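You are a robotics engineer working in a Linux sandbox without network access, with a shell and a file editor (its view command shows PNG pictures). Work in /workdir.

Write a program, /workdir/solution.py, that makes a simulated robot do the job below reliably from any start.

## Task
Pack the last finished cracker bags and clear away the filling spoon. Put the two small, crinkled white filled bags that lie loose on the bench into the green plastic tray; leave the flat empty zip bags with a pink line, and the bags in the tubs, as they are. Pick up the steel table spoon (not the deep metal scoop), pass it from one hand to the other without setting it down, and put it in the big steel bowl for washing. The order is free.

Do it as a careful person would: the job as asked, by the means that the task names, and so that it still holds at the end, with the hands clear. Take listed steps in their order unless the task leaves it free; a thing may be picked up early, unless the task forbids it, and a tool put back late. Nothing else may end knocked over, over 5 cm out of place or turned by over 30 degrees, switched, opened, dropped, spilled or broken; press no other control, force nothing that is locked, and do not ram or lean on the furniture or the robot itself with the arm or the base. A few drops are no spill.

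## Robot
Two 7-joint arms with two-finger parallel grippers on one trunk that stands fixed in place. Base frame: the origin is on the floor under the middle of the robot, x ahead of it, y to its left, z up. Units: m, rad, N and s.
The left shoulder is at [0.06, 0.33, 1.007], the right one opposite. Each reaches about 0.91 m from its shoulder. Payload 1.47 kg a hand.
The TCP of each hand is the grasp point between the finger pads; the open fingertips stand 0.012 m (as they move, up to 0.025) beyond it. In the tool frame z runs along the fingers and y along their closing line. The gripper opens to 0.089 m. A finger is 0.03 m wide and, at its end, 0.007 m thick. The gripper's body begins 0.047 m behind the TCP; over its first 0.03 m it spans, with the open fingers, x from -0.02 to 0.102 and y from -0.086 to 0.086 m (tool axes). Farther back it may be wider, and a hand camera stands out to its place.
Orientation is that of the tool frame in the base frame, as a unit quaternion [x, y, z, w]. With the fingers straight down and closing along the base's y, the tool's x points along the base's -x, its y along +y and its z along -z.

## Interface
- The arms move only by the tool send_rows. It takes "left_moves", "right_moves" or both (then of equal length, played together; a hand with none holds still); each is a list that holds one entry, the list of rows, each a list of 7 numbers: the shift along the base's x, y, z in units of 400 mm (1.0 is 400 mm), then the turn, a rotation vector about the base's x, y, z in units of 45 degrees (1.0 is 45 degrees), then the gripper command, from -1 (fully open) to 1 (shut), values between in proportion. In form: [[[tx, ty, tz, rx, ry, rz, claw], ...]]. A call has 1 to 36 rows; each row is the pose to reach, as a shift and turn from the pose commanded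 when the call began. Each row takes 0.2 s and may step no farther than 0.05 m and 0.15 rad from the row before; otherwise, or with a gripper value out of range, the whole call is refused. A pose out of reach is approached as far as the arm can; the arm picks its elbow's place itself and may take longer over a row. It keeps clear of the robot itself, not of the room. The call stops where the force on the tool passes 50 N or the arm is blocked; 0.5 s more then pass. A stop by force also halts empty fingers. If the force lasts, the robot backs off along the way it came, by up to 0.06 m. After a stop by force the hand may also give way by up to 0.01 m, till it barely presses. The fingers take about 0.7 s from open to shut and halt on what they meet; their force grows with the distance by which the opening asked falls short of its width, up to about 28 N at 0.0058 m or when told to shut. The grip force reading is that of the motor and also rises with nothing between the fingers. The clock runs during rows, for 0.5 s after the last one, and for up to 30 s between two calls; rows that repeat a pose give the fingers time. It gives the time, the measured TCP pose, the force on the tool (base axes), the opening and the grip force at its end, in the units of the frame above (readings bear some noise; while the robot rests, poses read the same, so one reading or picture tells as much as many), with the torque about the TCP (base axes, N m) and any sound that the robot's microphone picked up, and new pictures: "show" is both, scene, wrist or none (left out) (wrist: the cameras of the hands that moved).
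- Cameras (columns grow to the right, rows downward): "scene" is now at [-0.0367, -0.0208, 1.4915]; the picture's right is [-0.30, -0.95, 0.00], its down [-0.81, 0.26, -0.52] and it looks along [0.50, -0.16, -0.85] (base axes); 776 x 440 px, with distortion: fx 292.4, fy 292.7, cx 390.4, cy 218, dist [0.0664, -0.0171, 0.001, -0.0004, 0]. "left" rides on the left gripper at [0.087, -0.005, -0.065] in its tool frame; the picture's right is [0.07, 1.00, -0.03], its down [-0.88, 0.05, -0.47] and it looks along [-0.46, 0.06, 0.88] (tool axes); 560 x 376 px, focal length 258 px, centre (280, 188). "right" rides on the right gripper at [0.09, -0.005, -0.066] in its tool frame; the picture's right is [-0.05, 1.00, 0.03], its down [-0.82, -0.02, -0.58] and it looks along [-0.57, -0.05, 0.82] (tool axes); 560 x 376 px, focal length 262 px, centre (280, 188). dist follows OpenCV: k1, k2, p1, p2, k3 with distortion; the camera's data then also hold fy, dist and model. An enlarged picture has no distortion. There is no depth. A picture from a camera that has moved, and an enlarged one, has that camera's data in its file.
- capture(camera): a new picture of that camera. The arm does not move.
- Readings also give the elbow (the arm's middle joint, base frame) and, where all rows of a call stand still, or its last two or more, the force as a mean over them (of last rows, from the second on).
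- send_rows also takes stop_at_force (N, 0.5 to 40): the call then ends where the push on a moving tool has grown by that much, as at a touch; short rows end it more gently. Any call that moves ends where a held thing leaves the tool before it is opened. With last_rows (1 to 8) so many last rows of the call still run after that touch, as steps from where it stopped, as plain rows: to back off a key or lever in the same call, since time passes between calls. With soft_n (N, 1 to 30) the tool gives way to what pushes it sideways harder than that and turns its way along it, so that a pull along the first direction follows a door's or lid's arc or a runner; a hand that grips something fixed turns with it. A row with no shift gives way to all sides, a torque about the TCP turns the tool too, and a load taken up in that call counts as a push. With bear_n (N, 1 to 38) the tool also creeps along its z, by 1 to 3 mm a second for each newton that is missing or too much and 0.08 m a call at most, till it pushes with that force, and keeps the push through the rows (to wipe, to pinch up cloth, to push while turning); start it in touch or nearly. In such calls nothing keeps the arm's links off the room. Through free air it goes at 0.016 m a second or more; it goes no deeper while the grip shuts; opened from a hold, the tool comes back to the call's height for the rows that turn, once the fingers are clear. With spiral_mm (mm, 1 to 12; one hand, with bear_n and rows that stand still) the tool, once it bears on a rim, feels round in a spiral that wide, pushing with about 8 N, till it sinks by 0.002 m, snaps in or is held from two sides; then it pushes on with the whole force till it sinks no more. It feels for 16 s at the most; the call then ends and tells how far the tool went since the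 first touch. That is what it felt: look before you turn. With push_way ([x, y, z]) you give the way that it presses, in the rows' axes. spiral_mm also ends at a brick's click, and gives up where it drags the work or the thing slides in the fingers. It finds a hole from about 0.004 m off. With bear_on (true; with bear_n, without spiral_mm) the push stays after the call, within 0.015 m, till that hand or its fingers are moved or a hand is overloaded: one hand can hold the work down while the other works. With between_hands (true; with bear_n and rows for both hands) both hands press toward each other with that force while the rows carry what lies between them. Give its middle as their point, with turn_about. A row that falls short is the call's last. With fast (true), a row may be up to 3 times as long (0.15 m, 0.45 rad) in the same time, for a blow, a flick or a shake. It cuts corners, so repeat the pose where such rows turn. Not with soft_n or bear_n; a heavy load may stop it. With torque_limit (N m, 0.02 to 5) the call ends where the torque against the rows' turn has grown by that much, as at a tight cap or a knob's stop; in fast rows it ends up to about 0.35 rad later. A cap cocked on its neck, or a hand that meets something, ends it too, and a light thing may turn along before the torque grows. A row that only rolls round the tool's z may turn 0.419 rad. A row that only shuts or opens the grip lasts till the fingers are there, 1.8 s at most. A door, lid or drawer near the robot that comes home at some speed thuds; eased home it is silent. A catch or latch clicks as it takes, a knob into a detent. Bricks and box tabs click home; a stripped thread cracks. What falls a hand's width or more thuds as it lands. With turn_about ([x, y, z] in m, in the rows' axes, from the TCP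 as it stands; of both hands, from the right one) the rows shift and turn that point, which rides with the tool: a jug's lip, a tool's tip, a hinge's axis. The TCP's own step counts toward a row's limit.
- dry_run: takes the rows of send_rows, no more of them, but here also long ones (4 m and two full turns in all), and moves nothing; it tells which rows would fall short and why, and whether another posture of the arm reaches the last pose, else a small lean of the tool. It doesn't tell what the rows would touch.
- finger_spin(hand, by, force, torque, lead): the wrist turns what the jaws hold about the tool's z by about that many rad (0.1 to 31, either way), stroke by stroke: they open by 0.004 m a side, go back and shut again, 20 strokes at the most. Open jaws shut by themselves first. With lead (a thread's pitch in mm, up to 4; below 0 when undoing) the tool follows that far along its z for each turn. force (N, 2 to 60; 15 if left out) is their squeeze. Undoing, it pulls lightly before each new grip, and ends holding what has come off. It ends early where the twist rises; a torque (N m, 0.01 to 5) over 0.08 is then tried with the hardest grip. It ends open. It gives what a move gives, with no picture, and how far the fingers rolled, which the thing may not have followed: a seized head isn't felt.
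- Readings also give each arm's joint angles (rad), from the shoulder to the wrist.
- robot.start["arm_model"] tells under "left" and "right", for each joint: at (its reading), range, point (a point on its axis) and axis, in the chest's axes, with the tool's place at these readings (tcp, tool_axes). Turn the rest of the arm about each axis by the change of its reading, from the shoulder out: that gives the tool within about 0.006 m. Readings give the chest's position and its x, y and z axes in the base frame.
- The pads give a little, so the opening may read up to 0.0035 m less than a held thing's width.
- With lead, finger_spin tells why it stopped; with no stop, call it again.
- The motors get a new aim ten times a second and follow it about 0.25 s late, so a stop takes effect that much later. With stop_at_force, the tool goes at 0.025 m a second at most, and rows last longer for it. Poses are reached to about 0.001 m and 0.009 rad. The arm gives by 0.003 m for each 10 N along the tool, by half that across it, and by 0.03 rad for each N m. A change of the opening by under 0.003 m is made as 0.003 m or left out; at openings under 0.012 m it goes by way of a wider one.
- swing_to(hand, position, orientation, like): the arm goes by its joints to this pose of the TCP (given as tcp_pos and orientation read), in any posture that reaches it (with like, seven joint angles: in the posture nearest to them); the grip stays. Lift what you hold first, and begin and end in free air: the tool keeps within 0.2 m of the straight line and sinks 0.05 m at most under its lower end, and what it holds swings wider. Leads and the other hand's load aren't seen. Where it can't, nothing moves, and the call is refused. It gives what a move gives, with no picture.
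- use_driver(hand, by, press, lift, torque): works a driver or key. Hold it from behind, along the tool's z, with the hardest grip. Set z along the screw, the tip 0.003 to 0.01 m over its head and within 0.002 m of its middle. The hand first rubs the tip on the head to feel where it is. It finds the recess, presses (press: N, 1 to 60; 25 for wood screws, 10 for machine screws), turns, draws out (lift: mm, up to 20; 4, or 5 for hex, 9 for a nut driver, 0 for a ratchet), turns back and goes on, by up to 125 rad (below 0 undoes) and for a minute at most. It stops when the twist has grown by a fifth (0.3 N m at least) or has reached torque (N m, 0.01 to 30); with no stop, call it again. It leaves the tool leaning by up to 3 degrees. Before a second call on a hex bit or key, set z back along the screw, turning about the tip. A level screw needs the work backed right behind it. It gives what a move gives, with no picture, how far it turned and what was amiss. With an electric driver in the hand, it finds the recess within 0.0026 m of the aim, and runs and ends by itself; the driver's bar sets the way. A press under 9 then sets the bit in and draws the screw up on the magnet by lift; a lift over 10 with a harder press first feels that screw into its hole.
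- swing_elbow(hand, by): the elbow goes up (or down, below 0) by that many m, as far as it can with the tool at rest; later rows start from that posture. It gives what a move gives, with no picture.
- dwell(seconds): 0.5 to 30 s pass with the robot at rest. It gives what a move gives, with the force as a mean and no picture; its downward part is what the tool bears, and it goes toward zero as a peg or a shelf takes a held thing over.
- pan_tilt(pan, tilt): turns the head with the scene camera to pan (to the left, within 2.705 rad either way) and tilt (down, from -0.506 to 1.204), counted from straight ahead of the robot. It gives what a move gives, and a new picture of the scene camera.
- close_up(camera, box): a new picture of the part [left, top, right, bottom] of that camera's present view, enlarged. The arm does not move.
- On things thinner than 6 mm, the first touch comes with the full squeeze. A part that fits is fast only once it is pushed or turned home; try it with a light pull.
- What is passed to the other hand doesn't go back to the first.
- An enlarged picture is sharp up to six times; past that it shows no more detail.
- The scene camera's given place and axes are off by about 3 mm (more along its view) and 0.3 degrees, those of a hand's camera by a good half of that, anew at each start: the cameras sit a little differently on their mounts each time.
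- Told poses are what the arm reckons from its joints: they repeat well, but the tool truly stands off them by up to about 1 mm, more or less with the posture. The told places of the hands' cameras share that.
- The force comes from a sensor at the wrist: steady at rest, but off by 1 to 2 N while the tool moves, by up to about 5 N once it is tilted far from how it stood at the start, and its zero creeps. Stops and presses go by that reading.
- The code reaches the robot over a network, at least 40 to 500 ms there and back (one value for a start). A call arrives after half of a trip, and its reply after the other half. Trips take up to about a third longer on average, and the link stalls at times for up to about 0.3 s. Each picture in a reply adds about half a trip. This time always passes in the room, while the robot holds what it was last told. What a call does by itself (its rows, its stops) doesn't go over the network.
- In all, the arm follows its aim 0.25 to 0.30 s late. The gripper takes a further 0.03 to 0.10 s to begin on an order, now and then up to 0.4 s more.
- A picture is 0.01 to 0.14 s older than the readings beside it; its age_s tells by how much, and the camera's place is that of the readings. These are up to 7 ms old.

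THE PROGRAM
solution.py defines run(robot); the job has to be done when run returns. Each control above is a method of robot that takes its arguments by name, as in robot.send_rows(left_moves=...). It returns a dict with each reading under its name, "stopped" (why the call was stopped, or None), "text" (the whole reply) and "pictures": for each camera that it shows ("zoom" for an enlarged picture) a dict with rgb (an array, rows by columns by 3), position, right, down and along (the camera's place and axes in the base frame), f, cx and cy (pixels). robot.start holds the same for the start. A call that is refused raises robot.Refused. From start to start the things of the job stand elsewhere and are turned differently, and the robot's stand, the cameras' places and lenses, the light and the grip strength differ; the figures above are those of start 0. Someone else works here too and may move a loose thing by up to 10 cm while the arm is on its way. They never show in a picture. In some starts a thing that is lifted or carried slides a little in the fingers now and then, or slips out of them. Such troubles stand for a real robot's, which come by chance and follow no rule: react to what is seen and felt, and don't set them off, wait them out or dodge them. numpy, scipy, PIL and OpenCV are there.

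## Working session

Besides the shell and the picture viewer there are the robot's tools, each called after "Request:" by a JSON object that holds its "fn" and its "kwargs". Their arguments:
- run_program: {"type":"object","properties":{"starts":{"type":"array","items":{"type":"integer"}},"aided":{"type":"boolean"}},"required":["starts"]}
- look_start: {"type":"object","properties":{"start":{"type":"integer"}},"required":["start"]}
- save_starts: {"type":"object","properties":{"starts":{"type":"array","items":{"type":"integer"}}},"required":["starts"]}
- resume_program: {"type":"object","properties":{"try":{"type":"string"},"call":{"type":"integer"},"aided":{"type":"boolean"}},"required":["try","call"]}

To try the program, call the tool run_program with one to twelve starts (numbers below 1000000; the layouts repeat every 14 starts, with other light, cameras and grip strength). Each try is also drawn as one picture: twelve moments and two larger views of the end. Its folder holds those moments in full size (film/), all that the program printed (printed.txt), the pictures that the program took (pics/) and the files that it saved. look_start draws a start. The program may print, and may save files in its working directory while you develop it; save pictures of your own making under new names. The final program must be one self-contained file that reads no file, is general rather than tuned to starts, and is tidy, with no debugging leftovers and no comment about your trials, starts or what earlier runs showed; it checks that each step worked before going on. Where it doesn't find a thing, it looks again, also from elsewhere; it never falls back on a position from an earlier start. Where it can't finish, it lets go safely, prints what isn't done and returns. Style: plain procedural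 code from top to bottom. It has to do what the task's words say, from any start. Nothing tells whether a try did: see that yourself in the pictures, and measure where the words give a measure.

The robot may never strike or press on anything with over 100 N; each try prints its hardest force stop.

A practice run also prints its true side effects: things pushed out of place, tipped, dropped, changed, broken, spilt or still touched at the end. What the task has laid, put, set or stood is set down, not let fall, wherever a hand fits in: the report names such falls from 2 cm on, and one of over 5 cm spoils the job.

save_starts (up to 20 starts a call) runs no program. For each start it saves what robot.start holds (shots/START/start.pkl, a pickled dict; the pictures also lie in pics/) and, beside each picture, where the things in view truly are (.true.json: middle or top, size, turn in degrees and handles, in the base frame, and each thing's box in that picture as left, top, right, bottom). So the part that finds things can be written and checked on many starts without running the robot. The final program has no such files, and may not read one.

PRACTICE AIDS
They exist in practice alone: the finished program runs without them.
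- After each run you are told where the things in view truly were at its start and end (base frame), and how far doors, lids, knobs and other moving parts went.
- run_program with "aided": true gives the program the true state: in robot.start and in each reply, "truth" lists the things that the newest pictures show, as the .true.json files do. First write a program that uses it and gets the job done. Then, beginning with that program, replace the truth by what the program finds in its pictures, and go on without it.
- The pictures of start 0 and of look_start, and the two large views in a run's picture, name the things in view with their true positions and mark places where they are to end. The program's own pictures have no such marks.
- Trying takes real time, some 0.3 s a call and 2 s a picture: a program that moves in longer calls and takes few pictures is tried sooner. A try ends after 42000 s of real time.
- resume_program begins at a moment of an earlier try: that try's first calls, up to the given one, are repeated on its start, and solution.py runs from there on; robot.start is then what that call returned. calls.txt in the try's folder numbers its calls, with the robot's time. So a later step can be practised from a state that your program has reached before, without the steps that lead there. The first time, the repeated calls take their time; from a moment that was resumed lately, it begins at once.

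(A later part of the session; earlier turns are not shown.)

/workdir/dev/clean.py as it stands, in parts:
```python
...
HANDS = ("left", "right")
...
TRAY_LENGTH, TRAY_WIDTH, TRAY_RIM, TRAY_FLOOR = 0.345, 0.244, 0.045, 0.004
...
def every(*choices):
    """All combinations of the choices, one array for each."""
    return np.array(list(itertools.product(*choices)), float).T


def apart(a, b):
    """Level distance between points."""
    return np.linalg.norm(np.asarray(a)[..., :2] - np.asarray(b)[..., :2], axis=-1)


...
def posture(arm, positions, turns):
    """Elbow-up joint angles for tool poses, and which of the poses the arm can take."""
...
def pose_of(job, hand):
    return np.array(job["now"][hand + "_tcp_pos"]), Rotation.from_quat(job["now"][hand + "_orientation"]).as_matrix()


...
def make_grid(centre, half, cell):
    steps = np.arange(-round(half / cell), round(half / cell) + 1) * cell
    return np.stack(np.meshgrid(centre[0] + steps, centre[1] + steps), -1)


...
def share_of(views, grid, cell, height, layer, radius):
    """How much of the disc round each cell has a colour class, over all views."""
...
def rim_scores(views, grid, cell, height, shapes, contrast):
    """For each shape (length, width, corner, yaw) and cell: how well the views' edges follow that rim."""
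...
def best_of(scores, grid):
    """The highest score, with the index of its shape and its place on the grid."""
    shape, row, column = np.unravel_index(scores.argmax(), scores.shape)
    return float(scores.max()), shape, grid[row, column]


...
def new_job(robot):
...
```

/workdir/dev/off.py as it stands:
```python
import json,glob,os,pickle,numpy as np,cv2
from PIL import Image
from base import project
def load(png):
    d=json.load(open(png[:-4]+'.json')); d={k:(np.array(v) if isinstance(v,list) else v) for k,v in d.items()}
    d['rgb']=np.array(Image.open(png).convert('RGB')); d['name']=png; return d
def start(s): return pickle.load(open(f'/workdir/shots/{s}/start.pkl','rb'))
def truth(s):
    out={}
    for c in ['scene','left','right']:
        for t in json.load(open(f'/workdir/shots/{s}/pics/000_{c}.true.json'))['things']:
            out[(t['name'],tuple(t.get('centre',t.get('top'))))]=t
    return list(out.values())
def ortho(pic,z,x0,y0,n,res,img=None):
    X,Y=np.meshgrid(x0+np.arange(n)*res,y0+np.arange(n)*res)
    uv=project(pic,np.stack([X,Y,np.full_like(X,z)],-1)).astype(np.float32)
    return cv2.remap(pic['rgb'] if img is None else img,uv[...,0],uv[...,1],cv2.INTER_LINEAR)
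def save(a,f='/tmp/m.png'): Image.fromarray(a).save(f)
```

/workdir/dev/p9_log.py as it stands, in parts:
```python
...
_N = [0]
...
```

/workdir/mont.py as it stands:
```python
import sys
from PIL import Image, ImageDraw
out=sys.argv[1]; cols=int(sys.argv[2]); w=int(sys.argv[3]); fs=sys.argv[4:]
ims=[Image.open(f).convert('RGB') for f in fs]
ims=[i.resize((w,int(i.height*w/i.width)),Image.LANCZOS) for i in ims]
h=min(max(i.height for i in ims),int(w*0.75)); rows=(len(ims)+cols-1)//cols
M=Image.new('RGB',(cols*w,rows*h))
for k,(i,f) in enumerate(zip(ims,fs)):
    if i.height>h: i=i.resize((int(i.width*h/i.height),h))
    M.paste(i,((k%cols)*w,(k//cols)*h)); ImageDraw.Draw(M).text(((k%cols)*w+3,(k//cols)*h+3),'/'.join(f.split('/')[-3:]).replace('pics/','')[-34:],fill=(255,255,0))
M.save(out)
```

Request:
{"fn": "run_program", "kwargs": {"starts": [0], "aided": true}}

```text
start 0: the program ran to its end; ended at 174 s after 66 calls; force stops 0; side effects: filled bag on the floor; picture: runs/006_start0/film.png
truly, at the start (base frame, m): fresh cracker bag middle [0.439, -0.039, 0.733], turned 15.0 degrees; green tray top [0.894, -0.175, 0.727], turned -1.0 degrees; fresh cracker bag middle [0.545, -0.049, 0.733], turned -91.0 degrees; spoon middle [0.428, -0.177, 0.732], turned -13.0 degrees; mixing bowl top [0.393, 0.162, 0.727], turned -13.0 degrees; mixed cracker bag middle [0.589, 0.184, 0.911], turned -111.0 degrees; mixed cracker bag middle [0.569, 0.117, 0.888], turned -78.0 degrees; mixed cracker bag middle [0.626, 0.124, 0.911], turned -92.0 degrees; mixed cracker bag middle [0.627, 0.092, 0.92], turned 153.0 degrees; mixed cracker bag middle [0.632, 0.182, 0.917], turned -172.0 degrees; steel mixing bowl middle [0.393, 0.162, 0.785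], turned -13.0 degrees; mixed cracker bag middle [0.581, 0.177, 0.854], turned -124.0 degrees; mixed cracker bag middle [0.598, 0.153, 0.863], turned -80.0 degrees; mixed cracker bag middle [0.636, 0.129, 0.892], turned 151.0 degrees; mixed cracker bag middle [0.613, 0.055, 0.876], turned -41.0 degrees; mixed cracker bag middle [0.659, 0.226, 0.89], turned -168.0 degrees
truly, at the end (base frame, m): fresh cracker bag middle [0.298, -0.523, 0.014]; green tray top [0.894, -0.175, 0.727], turned -1.0 degrees; fresh cracker bag middle [0.545, -0.049, 0.733], turned -91.0 degrees; spoon middle [0.428, -0.177, 0.732], turned -13.0 degrees; mixing bowl top [0.393, 0.162, 0.727], turned -13.0 degrees
ay to the bag.
  #51 t=134.4 send_rows  [set_grip<recover<_run_code] L rows 2 p[0.355, 0.5366, 1.1269] w0.0889 g0.1 F[0.1, 0.3, -0.1] q7 0.084 room 1.21 gap 0.216
  #52 t=136.0 send_rows  [recover] L rows 5 p[0.3546, 0.5372, 1.1768] w0.0889 g0.0 F[-0.2, -0.3, -0.4] q7 0.065 room 1.39 gap 0.215
  #53 t=137.7 send_rows  [recover] R rows 5 p[0.534, -0.0548, 1.0896] w0.0839 g0.1 F[-0.1, 0.2, -0.2] q7 1.529 room 1.53 gap 0.084
Not done: the two bags are not both in the tray.
  #54 t=138.8 send_rows  [travel<park<overview<search<clear_spoon] L rows 2 p[0.3547, 0.5358, 1.128] w0.0889 g0.0 F[-0.2, 0.0, -0.1] q7 0.077 room 1.21 gap 0.214
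  #55 t=140.7 send_rows  [travel<look_from_above<overview<search<clear_spoon] R rows 6 p[0.3907, -0.1835, 1.039] w0.0839 g0.1 F[-0.4, 0.0, 0.4] q7 1.969 room 0.91 gap 0.178
  #56 t=140.7 capture right [look<look_from_above<overview<search<clear_spoon]
      find_spoons (3.0s): [([0.434, -0.321], 183, 0.51)]
  #57 t=145.4 send_rows  [set_grip<pick_spoon<clear_spoon] R rows 2 p[0.3912, -0.1831, 1.0394] w0.0398 g0.0 F[-0.2, 0.3, -0.1] q7 1.967 room 0.92 gap 0.194
  #58 t=153.1 send_rows  [travel<aim<pick_spoon<clear_spoon] R rows 35 p[0.4194, -0.3225, 0.8937] w0.0398 g0.1 F[-0.2, 0.1, 0.0] q7 -2.44 room 0.50 gap 0.134
        TRUTH hanging edge of the table cloth [0.763, -0.257, 0.665] yaw None tilt None
  #59 t=153.1 capture right [look<aim<pick_spoon<clear_spoon]
      find_spoons (2.6s): [([0.43, -0.174], 354, 0.75)]
  #60 t=162.3 send_rows  [travel<aim<pick_spoon<clear_spoon] R rows 28 p[0.4379, -0.175, 0.8897] w0.0398 g0.0 F[-0.1, 0.0, -0.1] q7 0.73 room 0.78 gap 0.168
  #61 t=162.3 capture right [look<aim<pick_spoon<clear_spoon]
      find_spoons (2.7s): []
Trying again: the spoon is not where it seemed to be.
  #62 t=166.3 send_rows  [set_grip<recover<_run_code] L rows 2 p[0.3547, 0.5358, 1.1276] w0.0889 g0.0 F[-0.3, -0.3, 0.0] q7 0.077 room 1.21 gap 0.214
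  #63 t=167.9 send_rows  [recover] L rows 5 p[0.3556, 0.5361, 1.1774] w0.0889 g0.2 F[-0.1, -0.4, -0.4] q7 0.059 room 1.39 gap 0.215
  #64 t=169.6 send_rows  [recover] R rows 5 p[0.4382, -0.1752, 0.9407] w0.0398 g0.0 F[-0.3, 0.1, -0.1] q7 0.785 room 0.87 gap 0.178
Not done: the spoon is not in the bowl.
  #65 t=170.7 send_rows  [travel<park] L rows 2 p[0.3544, 0.5368, 1.1274] w0.0889 g0.1 F[0.0, -0.2, 0.1] q7 0.077 room 1.21 gap 0.216
  #66 t=173.8 send_rows  [travel<park] R rows 12 p[0.3547, -0.5363, 1.1271] w0.0398 g0.0 F[0.0, 0.2, 0.0] q7 1.031 room 1.23 gap 0.209
cpu 39.2
```

```bash
cd /workdir; cut -c1-330 runs/006_start0/printed.txt | head -120
```

```text
        TRUTH fresh cracker bag [0.439, -0.039, 0.733] yaw 15.0 tilt 0
        TRUTH green tray [0.894, -0.175, 0.727] yaw -1.0 tilt None
        TRUTH fresh cracker bag [0.545, -0.049, 0.733] yaw -91.0 tilt 0
        TRUTH spoon [0.428, -0.177, 0.732] yaw -13.0 tilt 0
        TRUTH mixing bowl [0.393, 0.162, 0.727] yaw -13.0 tilt None
      find_bowl (0.5s): {'place': [0.393, 0.16, 0.728], 'held by': None, 'score': [0.383, 0.386]}
      find_tray (1.4s): {'place': [0.879, -0.17, 0.728], 'size': [0.336, 0.238], 'yaw': 3.107, 'score': [0.432, 0.382]}
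      find_tubs (0.6s): [{'place': [0.684, 0.133, 0.728], 'radius': 0.143, 'rim': 0.225, 'score': [0.342, 0.306]}, {'place': [0.999, 0.142, 0.728], 'radius': 0.143, 'rim': 0.265, 'score': [0.378, 0.28]}]
  #1 t=9.5 send_rows  [travel<park<overview<survey] L rows 30 p[0.3544, 0.5369, 1.1269] w0.0889 g0.1 F[0.3, -0.4, 0.2] q7 0.091 room 1.21 gap 0.215
  #2 t=15.6 send_rows  [travel<look_from_above<overview<survey] R rows 26 p[0.7849, -0.1955, 1.0608] w0.0889 g0.1 F[-0.1, 0.5, -0.1] q7 0.161 room 1.59 gap 0.135
        TRUTH green tray [0.894, -0.175, 0.745] yaw -1.0 tilt 0
        TRUTH empty zip bag [0.68, -0.13, 0.723] yaw None tilt None
        TRUTH empty zip bag [0.673, -0.115, 0.725] yaw None tilt None
        TRUTH empty zip bag [0.672, -0.095, 0.725] yaw None tilt None
  #3 t=15.6 capture right [look<look_from_above<overview<survey]
  #4 t=20.5 send_rows  [travel<park<overview<survey] R rows 16 p[0.3557, -0.5362, 1.1272] w0.0889 g0.0 F[0.1, 0.1, -0.2] q7 0.257 room 1.22 gap 0.215
  #5 t=23.4 send_rows  [travel<look_from_above<overview<survey] L rows 10 p[0.3426, 0.2039, 1.0784] w0.0889 g0.1 F[-0.6, 1.3, -0.7] q7 0.054 room 0.49 gap 0.066
  #6 t=23.4 capture left [look<look_from_above<overview<survey]
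      find_bowl (0.5s): {'place': [0.393, 0.16, 0.728], 'held by': None, 'score': [0.424, 0.402]}
      find_tray (0.6s): {'place': [0.888, -0.173, 0.728], 'size': [0.336, 0.238], 'yaw': 3.107, 'score': [0.477, 0.402]}
      find_tubs (0.6s): [{'place': [0.684, 0.13, 0.728], 'radius': 0.143, 'rim': 0.225, 'score': [0.32, 0.305]}, {'place': [1.041, 0.148, 0.728], 'radius': 0.149, 'rim': 0.245, 'score': [0.366, 0.27]}]
      find_bags (1.2s): [([0.441, -0.043], 105, 0.87)]
      find_bags (1.2s): [([0.441, -0.043], 105, 0.88), ([0.543, -0.051], 0, 0.65)]
      find_spoons (6.2s): [([0.429, -0.18], 348, 0.64), ([0.282, 0.404], 90, 0.53)]
      find_spoons (6.3s): [([0.416, -0.177], 159, 0.64)]
  #7 t=43.0 send_rows  [travel<park<overview<search<pack_bag] L rows 10 p[0.3543, 0.5374, 1.1267] w0.0889 g0.0 F[-0.1, -0.6, -0.2] q7 0.08 room 1.20 gap 0.214
  #8 t=47.4 send_rows  [travel<look_from_above<overview<search<pack_bag] R rows 14 p[0.4419, -0.0697, 1.0448] w0.0889 g0.0 F[-0.1, 0.0, 0.2] q7 0.501 room 0.76 gap 0.140
  #9 t=47.4 capture right [look<look_from_above<overview<search<pack_bag]
      find_bags (0.7s): [([0.439, -0.043], 105, 0.97), ([0.54, -0.053], 0, 0.92)]
  #10 t=50.3 send_rows  [set_grip<pick_bag<pack_bag] R rows 2 p[0.4421, -0.0684, 1.0441] w0.0839 g0.1 F[-0.2, -0.1, 0.3] q7 0.503 room 0.76 gap 0.138
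  #11 t=53.8 send_rows  [travel<aim<pick_bag<pack_bag] R rows 14 p[0.4383, -0.0429, 0.8954] w0.0839 g0.1 F[-0.2, -0.2, -0.3] q7 1.963 room 1.02 gap 0.071
  #12 t=53.8 capture right [look<aim<pick_bag<pack_bag]
      find_bags (0.7s): [([0.437, -0.038], 105, 0.96), ([0.538, -0.047], 0, 0.9)]
  #13 t=56.1 send_rows  [travel<aim<pick_bag<pack_bag] R rows 3 p[0.4367, -0.0383, 0.8153] w0.0839 g0.2 F[-0.2, 0.0, 0.9] q7 1.984 room 0.95 gap 0.063
        TRUTH empty zip bag [0.646, -0.053, 0.723] yaw None tilt None
        TRUTH empty zip bag [0.651, -0.059, 0.726] yaw None tilt None
        TRUTH empty zip bag [0.659, -0.049, 0.724] yaw None tilt None
  #14 t=56.1 capture right [look<aim<pick_bag<pack_bag]
      find_bags (0.7s): [([0.437, -0.04], 105, 0.94), ([0.536, -0.049], 0, 0.85)]
  #15 t=58.2 send_rows  [move_straight<descend_and_grip<pick_bag<pack_bag] R rows 2 p[0.437, -0.0404, 0.7945] w0.0839 g0.1 F[-0.2, 0.0, 0.4] q7 1.972 room 0.94 gap 0.060
  #16 t=63.1 send_rows  [touch<descend_and_grip<pick_bag<pack_bag] R rows 26 p[0.4377, -0.0397, 0.7375] w0.0839 g0.3 F[-0.1, 0.0, 1.0] q7 1.955 room 0.94 gap 0.022 STOP stopped in row 22 (right hand): the force on the tool changed by as much as was asked; the commanded pose now lies on the row's line, as far along as the tool g
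        TRUTH empty zip bag [0.668, -0.065, 0.725] yaw None tilt None
        TRUTH empty zip bag [0.675, -0.024, 0.723] yaw None tilt None
      lowest_fingertip (0.0s): 0.7232
      set_bench (0.0s): 0.7232
  #17 t=64.4 send_rows  [move_straight<descend_and_grip<pick_bag<pack_bag] R rows 3 p[0.4369, -0.0404, 0.7498] w0.0839 g0.0 F[-0.2, 0.1, 0.0] q7 1.953 room 0.94 gap 0.038
  #18 t=70.2 send_rows  [set_grip<descend_and_grip<pick_bag<pack_bag] R rows 2 p[0.4369, -0.0402, 0.7499] w0.0406 g0.8 F[0.0, 0.0, 0.1] q7 1.946 room 0.94 gap 0.029
        TRUTH fresh cracker bag [0.437, -0.041, 0.734] yaw None tilt None
  #19 t=72.3 send_rows  [move_straight<lift<pick_bag<pack_bag] R rows 7 p[0.4365, -0.0403, 0.8303] w0.0406 g0.7 F[-0.1, 0.1, 0.1] q7 1.95 room 0.96 gap 0.066
        TRUTH fresh cracker bag [0.437, -0.041, 0.814] yaw None tilt None
  #20 t=72.3 capture right [look<pick_bag<pack_bag]
  #21 t=76.9 send_rows  [travel<look_from_above<relocate<place_bag<pack_bag] R rows 14 p[0.8706, -0.1905, 0.9207] w0.0406 g0.9 F[-0.1, -0.3, 0.0] q7 0.276 room 0.77 gap 0.128
        TRUTH fresh cracker bag [0.88, -0.19, 0.906] yaw None tilt None
        TRUTH banded zip bag bundle [0.846, 0.019, 0.756] yaw 20.0 tilt 18
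        TRUTH white cracker bag [1.049, 0.045, 0.898] yaw -13.0 tilt 108
        TRUTH white cracker bag [0.958, 0.1, 0.894] yaw -44.0 tilt 110
  #22 t=76.9 capture right [look<look_from_above<relocate<place_bag<pack_bag]
      find_tray (0.5s): None
  #23 t=79.1 send_rows  [travel<look_from_above<relocate<place_bag<pack_bag] R rows 4 p[0.7983, -0.1981, 1.026] w0.0406 g0.6 F[0.6, 0.0, -0.8] q7 0.466 room 1.56 gap 0.140
        TRUTH fresh cracker bag [0.811, -0.198, 1.014] yaw None tilt None
  #24 t=79.1 capture right [look<look_from_above<relocate<place_bag<pack_bag]
        TRUTH fresh cracker bag [0.812, -0.198, 1.015] yaw None tilt None
      find_tray (0.5s): None
  #25 t=81.4 send_rows  [travel<look_from_above<relocate<place_bag<pack_bag] R rows 4 p[0.7785, -0.2023, 1.1452] w0.0406 g0.2 F[-0.2, 0.2, 0.2] q7 0.354 room 1.47 gap 0.197
        TRUTH fresh cracker bag [0.791, -0.202, 1.133] yaw None tilt None
  #26 t=81.4 capture right [look<look_from_above<relocate<place_bag<pack_bag]
        TRUTH fresh cracker bag [0.791, -0.202, 1.134] yaw None tilt None
      find_tray (0.4s): None
Trying again: the tray is no longer to be seen.
  #27 t=83.2 send_rows  [set_grip<recover<_run_code] L rows 2 p[0.3544, 0.5368, 1.1267] w0.0889 g0.2 F[0.0, -0.4, -0.2] q7 0.08 room 1.20 gap 0.214
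        TRUTH fresh cracker bag [0.792, -0.202, 1.134] yaw None tilt None
  #28 t=84.8 send_rows  [recover] L rows 5 p[0.354, 0.5369, 1.1767] w0.0889 g0.2 F[-0.1, -0.1, -0.4] q7 0.063 room 1.39 gap 0.214
  #29 t=86.5 send_rows  [recover] R rows 5 p[0.7785, -0.2024, 1.1951] w0.0406 g0.2 F[0.0, 0.2, 0.1] q7 0.312 room 1.30 gap 0.229
        TRUTH fresh cracker bag [0.792, -0.202, 1.184] yaw None tilt None
  #30 t=87.6 send_rows  [travel<park<overview<search<pack_bag] L rows 2 p[0.3552, 0.5361, 1.1271] w0.0889 g0.0 F[-0.1, -0.7, -0.2] q7 0.089 room 1.21 gap 0.215
        TRUTH fresh cracker bag [0.791, -0.203, 1.184] yaw None tilt None
  #31 t=90.7 send_rows  [travel<look_from_above<overview<search<pack_bag] R rows 12 p[0.4389, -0.0652, 1.0387] w0.0406 g0.4 F[-0.3, 0.0, 0.2] q7 0.372 room 0.73 gap 0.118
        TRUTH fresh cracker bag [0.448, -0.062, 1.025] yaw None tilt None
  #32 t=90.7 capture right [look<look_from_above<overview<search<pack_bag]
        TRUTH fresh cracker bag [0.448, -0.061, 1.025] yaw None tilt None
      find_bags (0.6s): []
  #33 t=93.9 send_rows  [travel<look_from_above<overview<search<pack_bag] R rows 8 p[0.1749, -0.0578, 1.0398] w0.0406 g0.4 F[0.0, -0.3, -0.4] q7 -0.016 room 0.35 gap 0.052
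        TRUTH fresh cracker bag [0.179, -0.049, 1.025] yaw None tilt None
  #34 t=93.9 capture right [look<look_from_above<overview<search<pack_bag]
        TRUTH fresh cracker bag [0.179, -0.049, 1.026] yaw None tilt None
      find_bags (0.6s): []
  #35 t=100.0 send_rows  [travel<park<overview<search<pack_bag] R rows 18 p[0.355, -0.5357, 1.1271] w0.0406 g0.5 F[0.0, 0.2, 0.3] q7 0.176 room 1.22 gap 0.211
        TRUTH fresh cracker bag [0.356, -0.536, 1.11] yaw None tilt None
  #36 t=105.2 send_rows  [travel<look_from_above<overview<search<pack_bag] L rows 22 p[0.3466, 0.2445, 1.0422] w0.0889 g0.1 F[0.4, -0.5, 0.4] q7 -1.904 room 0.87 gap 0.125
  #37 t=105.2 capture left [look<look_from_above<overview<search<pack_bag]
        TRUTH fresh cracker bag [0.356, -0.537, 1.11] yaw None tilt None
      find_bags (0.6s): [([0.543, -0.051], 0, 0.63)]
  #38 t=111.2 send_rows  [travel<park<pack_bag] L rows 22 p[0.3555, 0.5366, 1.1281] w0.0889 g0.1 F[0.2, 0.1, -0.2] q7 0.082 room 1.22 gap 0.216
  #39 t=112.7 send_rows  [set_grip<pick_bag<pack_bag] R rows 2 p[0.3549, -0.536, 1.1269] w0.0839 g0.0 F[-0.2, 0.2, 0.3] q7 0.175 room 1.22 gap 0.211
        TRUTH fresh cracker bag [0.298, -0.523, 0.014] yaw None tilt None
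  #40 t=117.3 send_rows  [travel<aim<pick_bag<pack_bag] R rows 19 p[0.5433, -0.0516, 0.8902] w0.0839 g0.0 F[-0.5, -0.1, 0.6] q7 0.504 room 1.37 gap 0.012
  #41 t=117.3 capture right [look<aim<pick_bag<pack_bag]
      find_bags (0.7s): [([0.555, -0.041], 90, 0.65)]
  #42 t=121.9 send_rows  [travel<aim<pick_bag<pack_bag] R rows 13 p[0.5558, -0.0476, 0.8132] w0.0839 g0.1 F[-0.6, 0.0, 0.1] q7 1.655 room 1.24 gap 0.033
  #43 t=121.9 capture right [look<aim<pick_bag<pack_bag]
      find_bags (0.7s): []
Trying again: the bag is not where it seemed to be.
  #44 t=123.9 send_rows  [set_grip<recover<_run_code] L rows 2 p[0.3552, 0.5367, 1.128] w0.0889 g0.0 F[-0.3, -0.5, -0.1] q7 0.079 room 1.21 gap 0.215
  #45 t=125.6 send_rows  [recover] L rows 5 p[0.3553, 0.5366, 1.1779] w0.0889 g0.1 F[-0.3, -0.5, 0.0] q7 0.061 room 1.39 gap 0.215
  #46 t=127.4 send_rows  [recover] R rows 5 p[0.5559, -0.047, 0.8631] w0.0839 g0.0 F[-0.1, 0.1, -0.1] q7 1.716 room 1.27 gap 0.025
  #47 t=128.5 send_rows  [travel<park<overview<search<pack_bag] L rows 2 p[0.3546, 0.5367, 1.1272] w0.0889 g0.0 F[0.0, 0.2, 0.5] q7 0.084 room 1.21 gap 0.215
  #48 t=131.4 send_rows  [travel<look_from_above<overview<search<pack_bag] R rows 10 p[0.5344, -0.0554, 1.0398] w0.0839 g0.0 F[0.1, -0.1, 0.4] q7 1.593 room 1.41 gap 0.047
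  #49 t=131.4 capture right [look<look_from_above<overview<search<pack_bag]
      find_bags (0.6s): [([0.814, 0.01], 100, 0.63)]
  #50 t=133.3 send_rows  [set_grip<pick_bag<pack_bag] R rows 2 p[0.5341, -0.0553, 1.0401] w0.0839 g0.0 F[-0.4, 0.3, 0.2] q7 1.592 room 1.41 gap 0.048
Trying again: the right hand has no clear way to the bag.
  #51 t=134.4 send_rows  [set_grip<recover<_run_code] L rows 2 p[0.355, 0.5366, 1.1269] w0.0889 g0.1 F[0.1, 0.3, -0.1] q7 0.084 room 1.21 gap 0.216
  #52 t=136.0 send_rows  [recover] L rows 5 p[0.3546, 0.5372, 1.1768] w0.0889 g0.0 F[-0.2, -0.3, -0.4] q7 0.065 room 1.39 gap 0.215
  #53 t=137.7 send_rows  [recover] R rows 5 p[0.534, -0.0548, 1.0896] w0.0839 g0.1 F[-0.1, 0.2, -0.2] q7 1.529 room 1.53 gap 0.084
Not done: the two bags are not both in the tray.
  #54 t=138.8 send_rows  [travel<park<overview<search<clear_spoon] L rows 2 p[0.3547, 0.5358, 1.128] w0.0889 g0.0 F[-0.2, 0.0, -0.1] q7 0.077 room 1.21 gap 0.214
  #55 t=140.7 send_rows  [travel<look_from_above<overview<search<clear_spoon] R rows 6 p[0.3907, -0.1835, 1.039] w0.0839 g0.1 F[-0.4, 0.0, 0.4] q7 1.969 room 0.91 gap 0.178
  #56 t=140.7 capture right [look<look_from_above<overview<search<clear_spoon]
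      find_spoons (3.0s): [([0.434, -0.321], 183, 0.51)]
  #57 t=145.4 send_rows  [set_grip<pick_spoon<clear_spoon] R rows 2 p[0.3912, -0.1831, 1.0394] w0.0398 g0.0 F[-0.2, 0.3, -0.1] q7 1.967 room 0.92 gap 0.194
```

View /workdir/runs/006_start0/film.png

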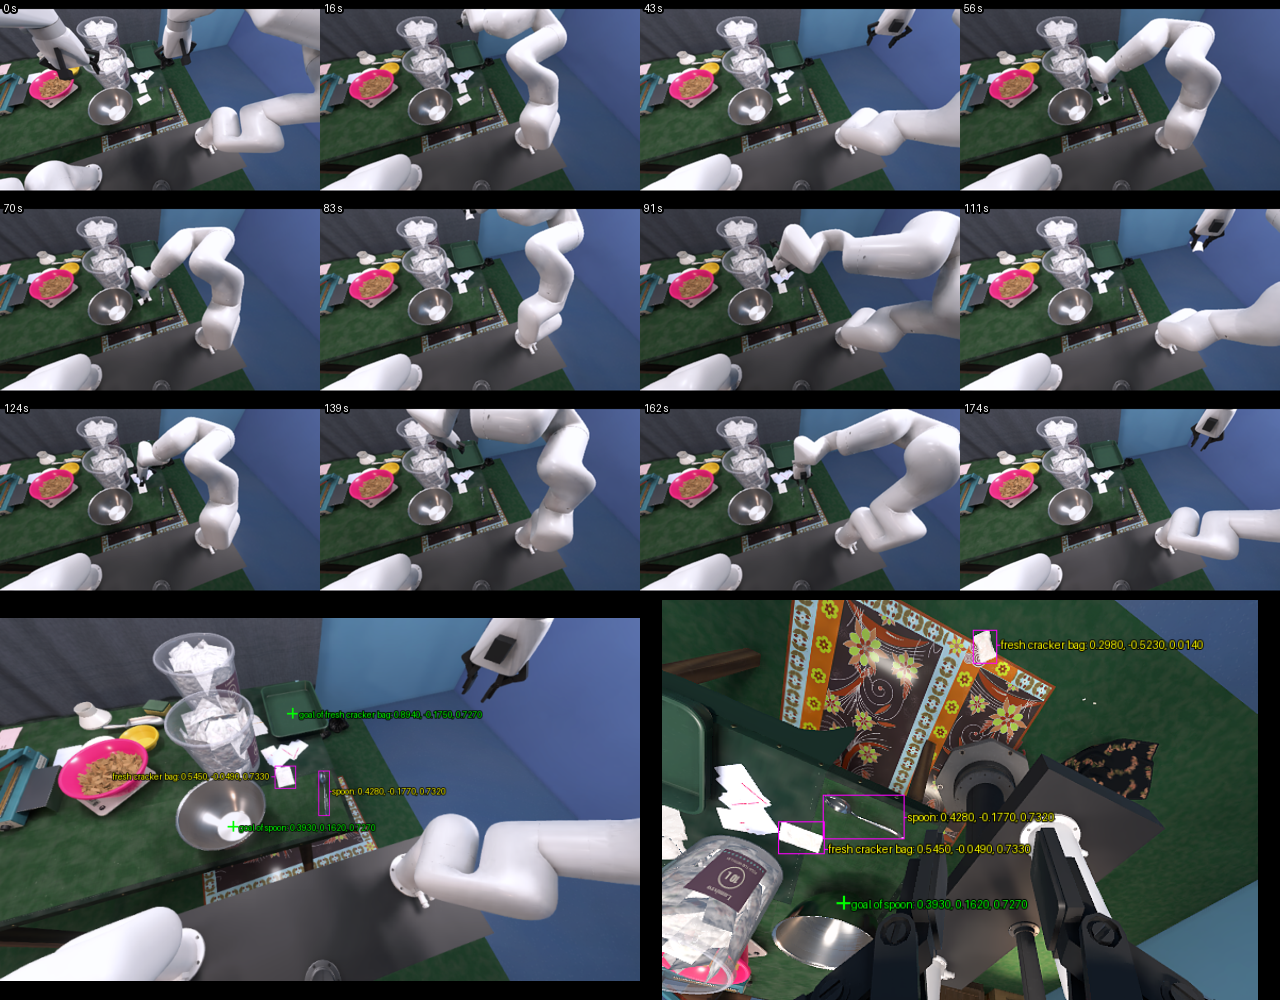

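```bash
cd /workdir; ls runs/006_start0/pics/*.png | xargs -n1 basename | tr '\n' ' '; cd runs/006_start0/pics; python /workdir/mont.py /tmp/m.png 3 560 003_right.png 006_left.png 009_right.png 012_right.png 014_right.png 020_right.png 022_right.png 024_right.png 041_right.png 043_right.png 056_right.png 061_right.png
```

```text
000_left.png 000_right.png 000_scene.png 005_right.png 009_left.png 013_right.png 017_right.png 020_right.png 028_right.png 031_right.png 033_right.png 035_right.png 043_right.png 045_right.png 049_left.png 055_right.png 057_right.png 065_right.png 073_right.png 077_right.png 080_right.png Traceback (most recent call last):
  File "/workdir/mont.py", line 4, in <module>
    ims=[Image.open(f).convert('RGB') for f in fs]
         ~~~~~~~~~~^^^
    fp = builtins.open(filename, "rb")
FileNotFoundError: [Errno 2] No such file or directory: '003_right.png'
```

View /tmp/m.png

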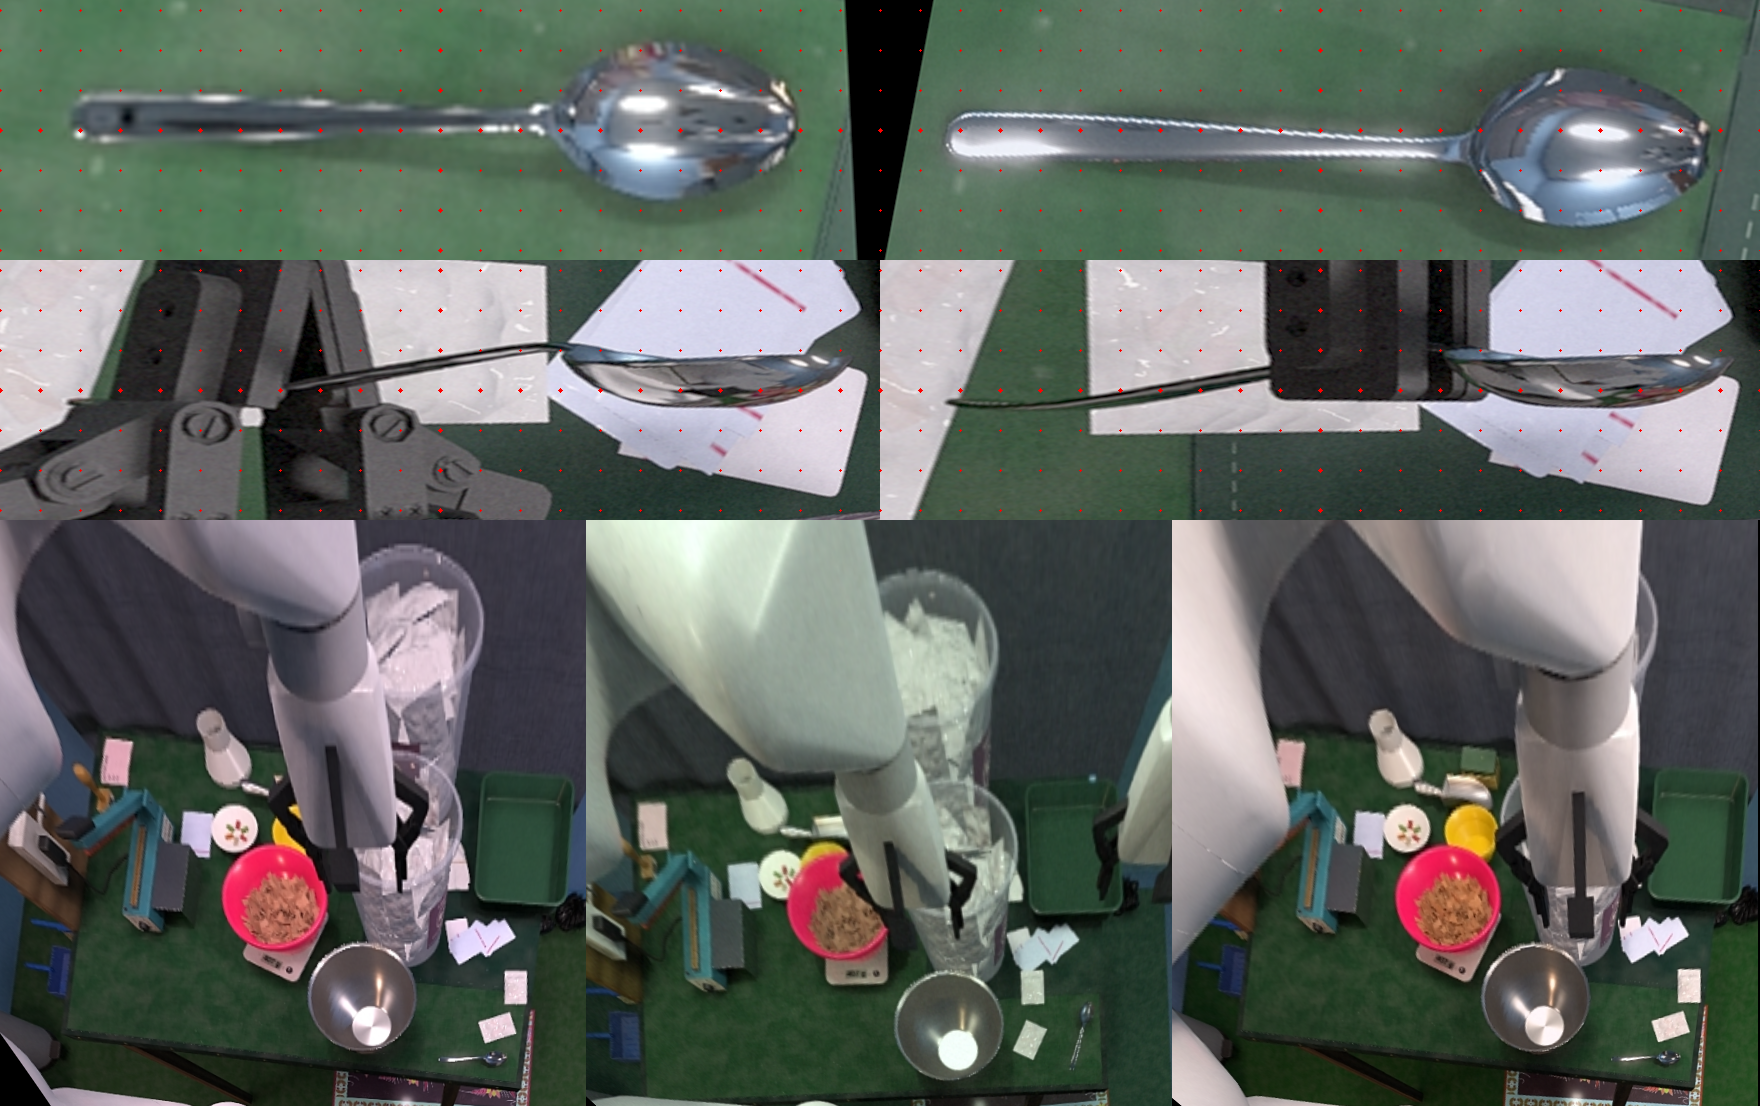

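```bash
cd /workdir/runs/006_start0; head -12 calls.txt; cd pics; python /workdir/mont.py /tmp/m.png 3 560 005_right.png 009_left.png 013_right.png 017_right.png 020_right.png 028_right.png 031_right.png 033_right.png 055_right.png 057_right.png 073_right.png 080_right.png
```

```text
1 9.5 s send_rows
2 15.6 s send_rows
3 15.7 s capture
4 20.5 s send_rows
5 23.4 s send_rows
6 23.5 s capture
7 43.0 s send_rows
8 47.4 s send_rows
9 47.5 s capture
10 50.3 s send_rows
11 53.8 s send_rows
12 53.9 s capture
```

View /tmp/m.png

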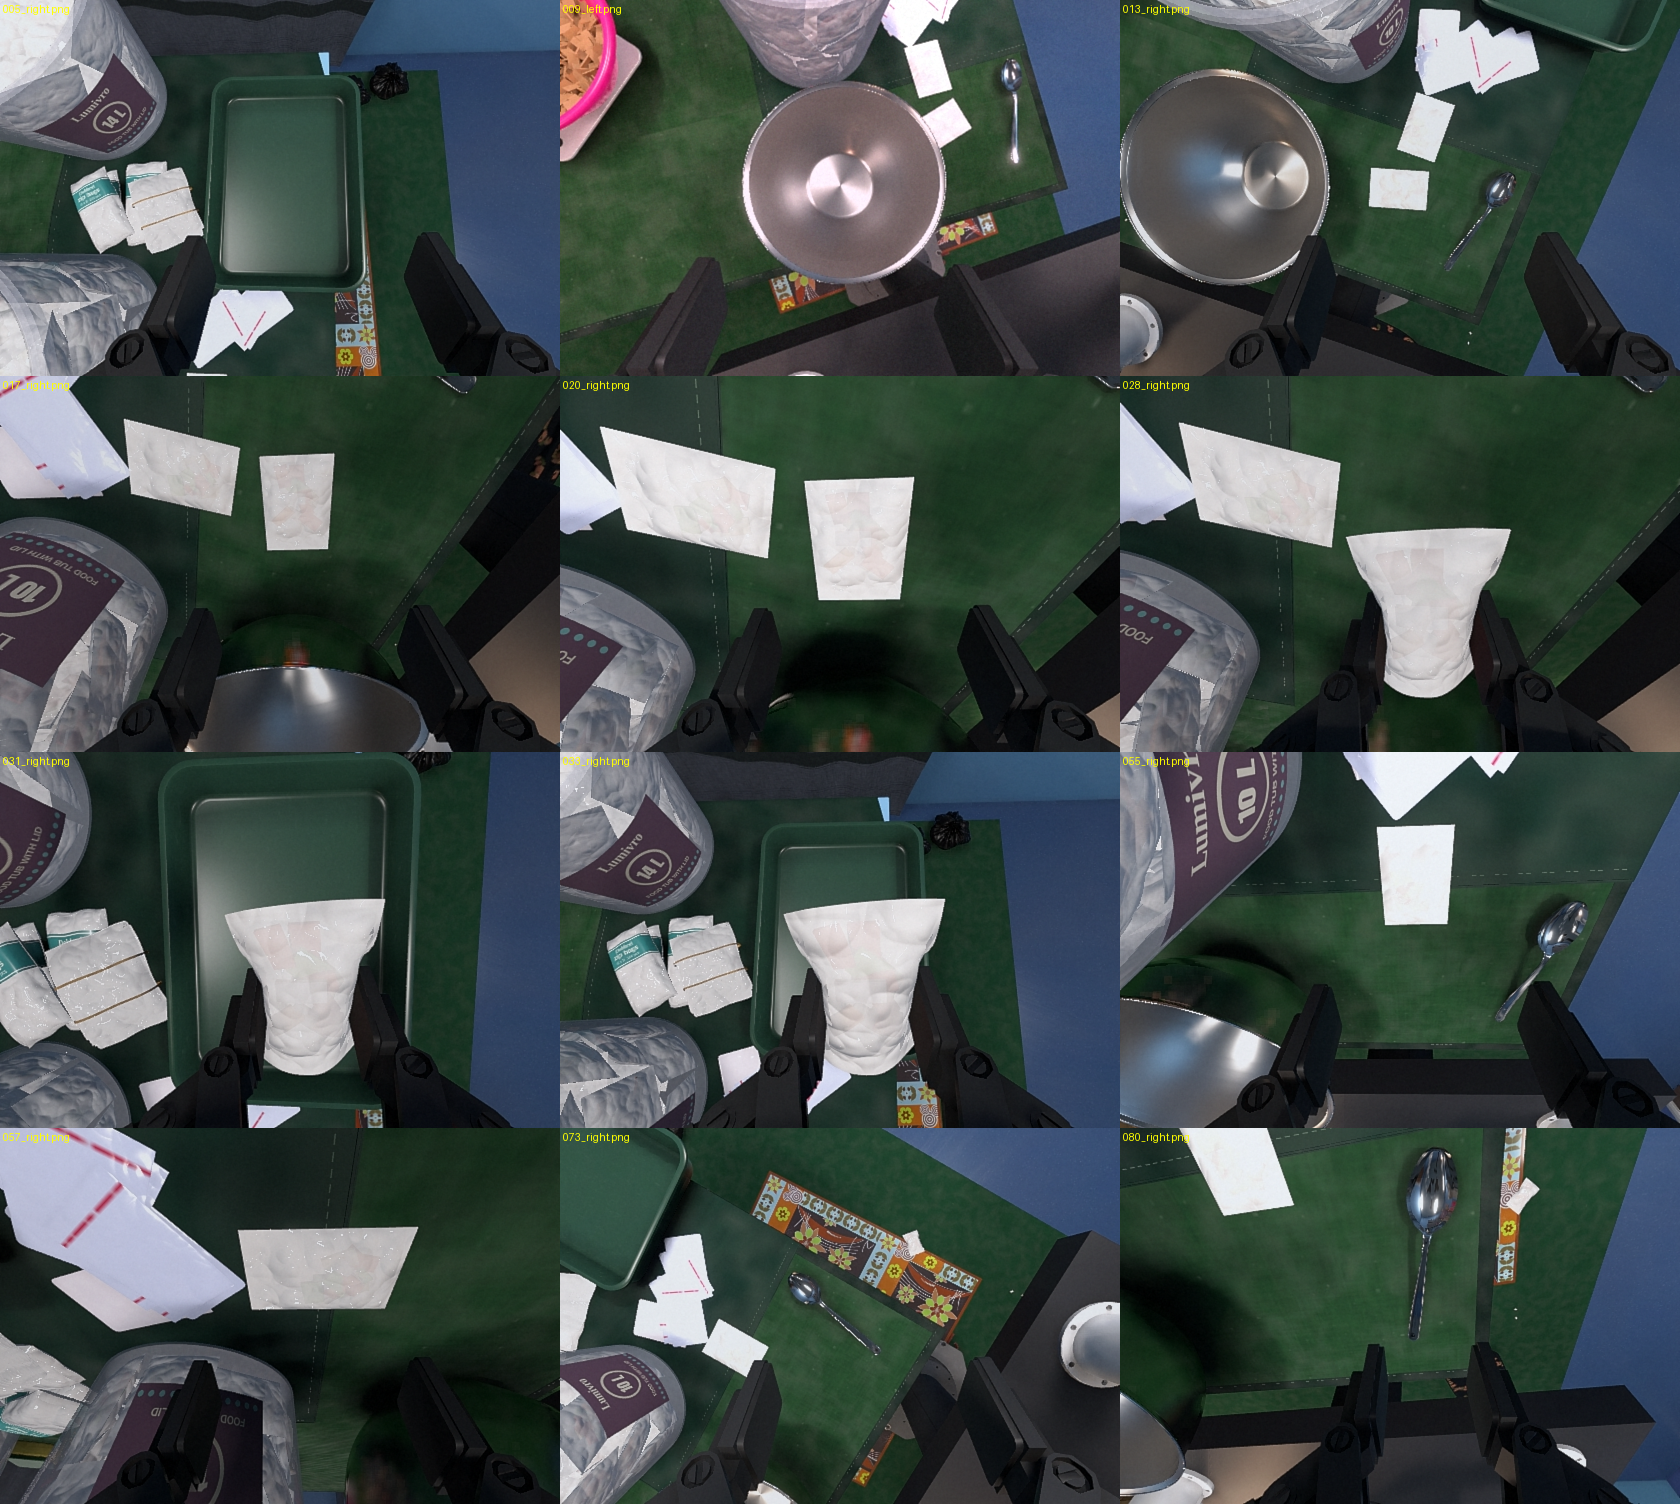

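```bash
cd /workdir/dev; cat >> p9_log.py <<'EOF'
import pickle as _pk, copy as _copy
_make_view = make_view
def make_view(job, picture):
    state = {k: _copy.deepcopy(v) for k, v in job.items() if k not in ('robot', 'now')}
    state['now'] = {k: v for k, v in job['now'].items() if k not in ('pictures', 'arm_model')}
    who = [fr.name for fr in _tb.extract_stack()[-2:-9:-1]]
    cam = 'scene' if picture['rgb'].shape[1] > 700 else min(HANDS, key=lambda h: np.linalg.norm(pose_of(job, h)[0] - picture['position']))
    _pk.dump({'job': state, 'picture': picture, 'who': who, 'cam': cam}, open(f"v{_N[0]:03d}_{cam}.pkl", 'wb'))
    return _make_view(job, picture)
EOF
cat > t7.py <<'EOF'
from off import *
exec(open('clean.py').read())
st=start(0)
class R: start=st
for n,held,w in (('005',0,0.089),('031',1,0.04),('033',1,0.04),('035',1,0.04)):
    job=new_job(R); job['bench']=0.723
    p=load(f'/workdir/runs/006_start0/pics/{n}_right.png')
    p0=st['pictures']['right']; C0=np.stack([p0['right'],p0['down'],p0['along']],1); C=np.stack([p['right'],p['down'],p['along']],1)
    T=C@C0.T@pose_of(job,'right')[1]; pos=p['position']-T@job['cameras']['right'][0]
    job['now']['right_joint angles']=posture(job['arms']['right'],pos[None],T[None])[0][0]; job['now']['right_width']=w
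    along, across = every([-0.032, 0, 0.032], [-0.014, 0.014])
    if held: job["load"]['right'] = np.column_stack([along, across, np.full((6, 2), [0.014, 0.016])])
    v=make_view(job,{k:p[k] for k in p if k in ('rgb','position','right','down','along','f','cx','cy')})
    grid,rim=make_grid((0.89,-0.17),0.36,0.006),job['bench']+TRAY_RIM
    shapes = [(TRAY_LENGTH, TRAY_WIDTH, 0.025, yaw) for yaw in np.radians(np.arange(0, 180, 4))]
    sc=rim_scores([v],grid,0.006,rim,shapes,0.06); g=share_of([v],grid,0.006,rim,'green',0.1)
    s,sh,pl=best_of(sc,grid); print(n,s,np.degrees(shapes[sh][3]),pl,g[np.unravel_index(sc.argmax(),sc.shape)[1:]], 'second',(sc*(apart(grid,pl)>0.04)).max())
    cv2.imwrite(f'/tmp/a{n}.png',np.hstack([v['rgb'][...,::-1]*(0.3+0.7*v['seen'][...,None]),np.dstack([v['white'],v['green'],v['pink']])*255]))
EOF
python t7.py; python ../mont.py /tmp/m.png 1 1120 /tmp/a005.png /tmp/a031.png /tmp/a033.png
```

```text
005 0.3045663833618164 0.0 [ 0.896 -0.182] 0.59621096 second 0.27504998
031 0.24580888450145721 0.0 [ 0.86  -0.182] 0.18405868 second 0.2282457
033 0.25292128324508667 28.0 [1.076 0.184] -2.2514117e-16 second 0.25056788
035 0.2721136808395386 28.0 [1.082 0.178] -1.6853788e-16 second 0.22819197[ WARN:0@0.572] global loadsave.cpp:1063 imwrite_ Unsupported depth image for selected encoder is fallbacked to CV_8U.
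```

View /tmp/m.png

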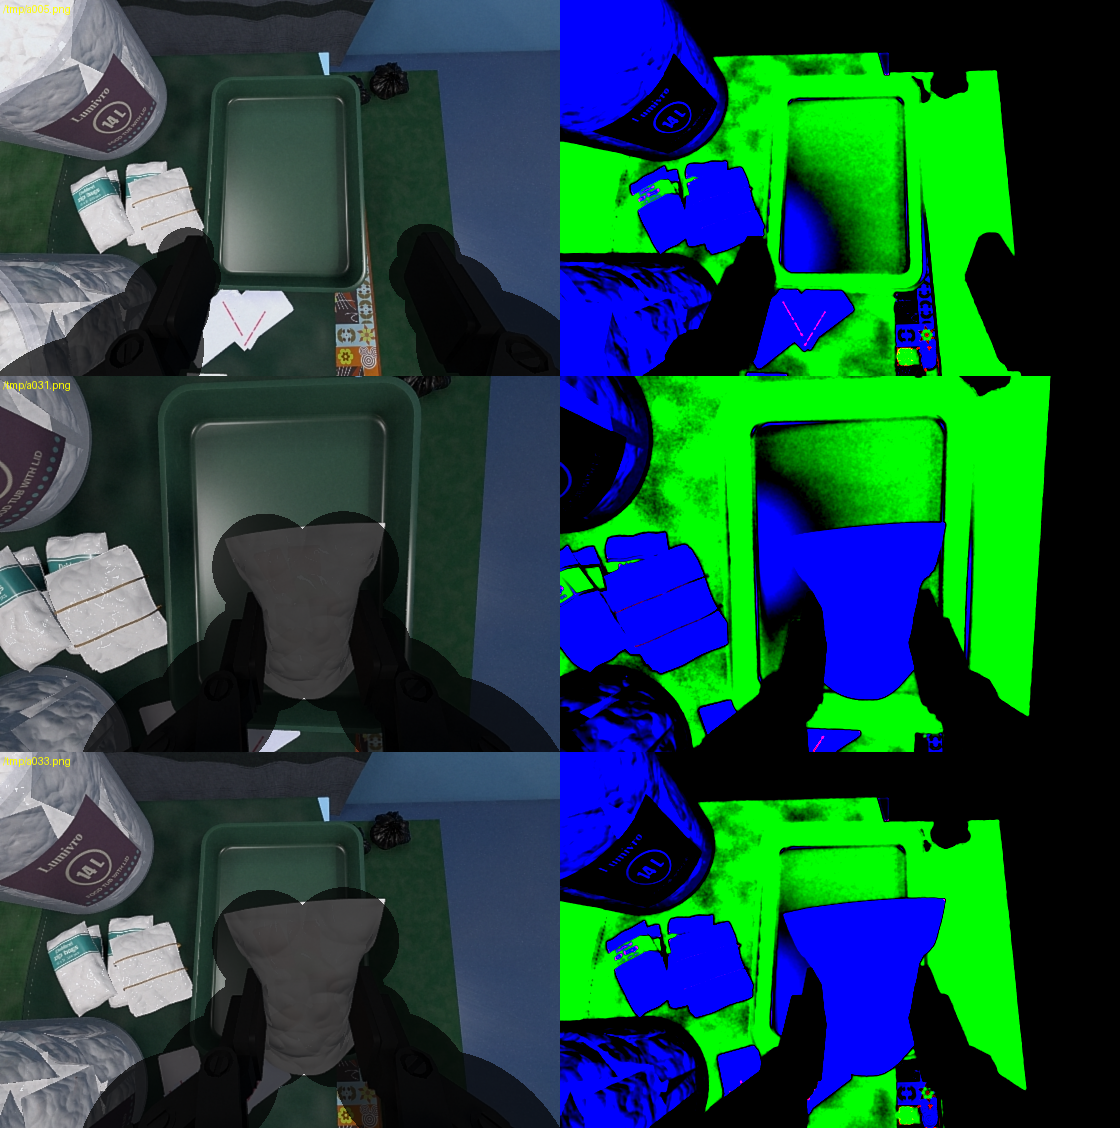

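```bash
cd /workdir/dev; cat > t8.py <<'EOF'
from off import *
out=[]
for n in ('005','031'):
  p=load(f'/workdir/runs/006_start0/pics/{n}_right.png'); row=[]
  for z in (0.768,0.727):
    n_=420; a=ortho(p,z,0.894-0.21,-0.175-0.21,n_*2,0.0005); a=np.clip(a.astype(float)*2.2,0,255).astype(np.uint8).copy()
    for i in range(-20,21,2):
        for j in range(-20,21,2): cv2.circle(a,(420+i*20,420+j*20),2 if i%10==0 or j%10==0 else 1,(255,0,0),-1)
    row.append(a[100:740])
  out.append(np.hstack(row))
save(np.vstack(out))
EOF
python t8.py; python - <<'EOF'
import json
for s in range(14):
    for c in ('scene','left','right'):
        T=[t for t in json.load(open(f'/workdir/shots/{s}/pics/000_{c}.true.json'))['things'] if 'tray' in t['name'] or 'steel' in t['name']]
        if c=='scene': print(s,[(t['name'],t['size'],t.get('foot_top_z')) for t in T])
EOF
```

```text
0 [('green tray', [0.317, 0.217], None), ('steel mixing bowl', [0.26, 0.256, 0.125], [0.723, 0.848])]
1 [('green tray', [0.317, 0.217], None)]
2 [('green tray', [0.317, 0.217], None), ('steel mixing bowl', [0.26, 0.256, 0.125], [0.714, 0.839])]
3 [('green tray', [0.317, 0.217], None)]
4 [('green tray', [0.317, 0.217], None)]
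5 [('green tray', [0.317, 0.217], None)]
6 [('green tray', [0.317, 0.217], None), ('steel mixing bowl', [0.26, 0.256, 0.125], [0.711, 0.836])]
7 [('green tray', [0.317, 0.217], None), ('steel mixing bowl', [0.26, 0.256, 0.125], [0.711, 0.836])]
8 [('green tray', [0.317, 0.217], None)]
9 [('green tray', [0.317, 0.217], None), ('steel mixing bowl', [0.26, 0.256, 0.125], [0.711, 0.836])]
10 [('green tray', [0.317, 0.217], None)]
11 [('green tray', [0.317, 0.217], None)]
12 [('green tray', [0.317, 0.217], None)]
13 [('green tray', [0.317, 0.217], None)]
```

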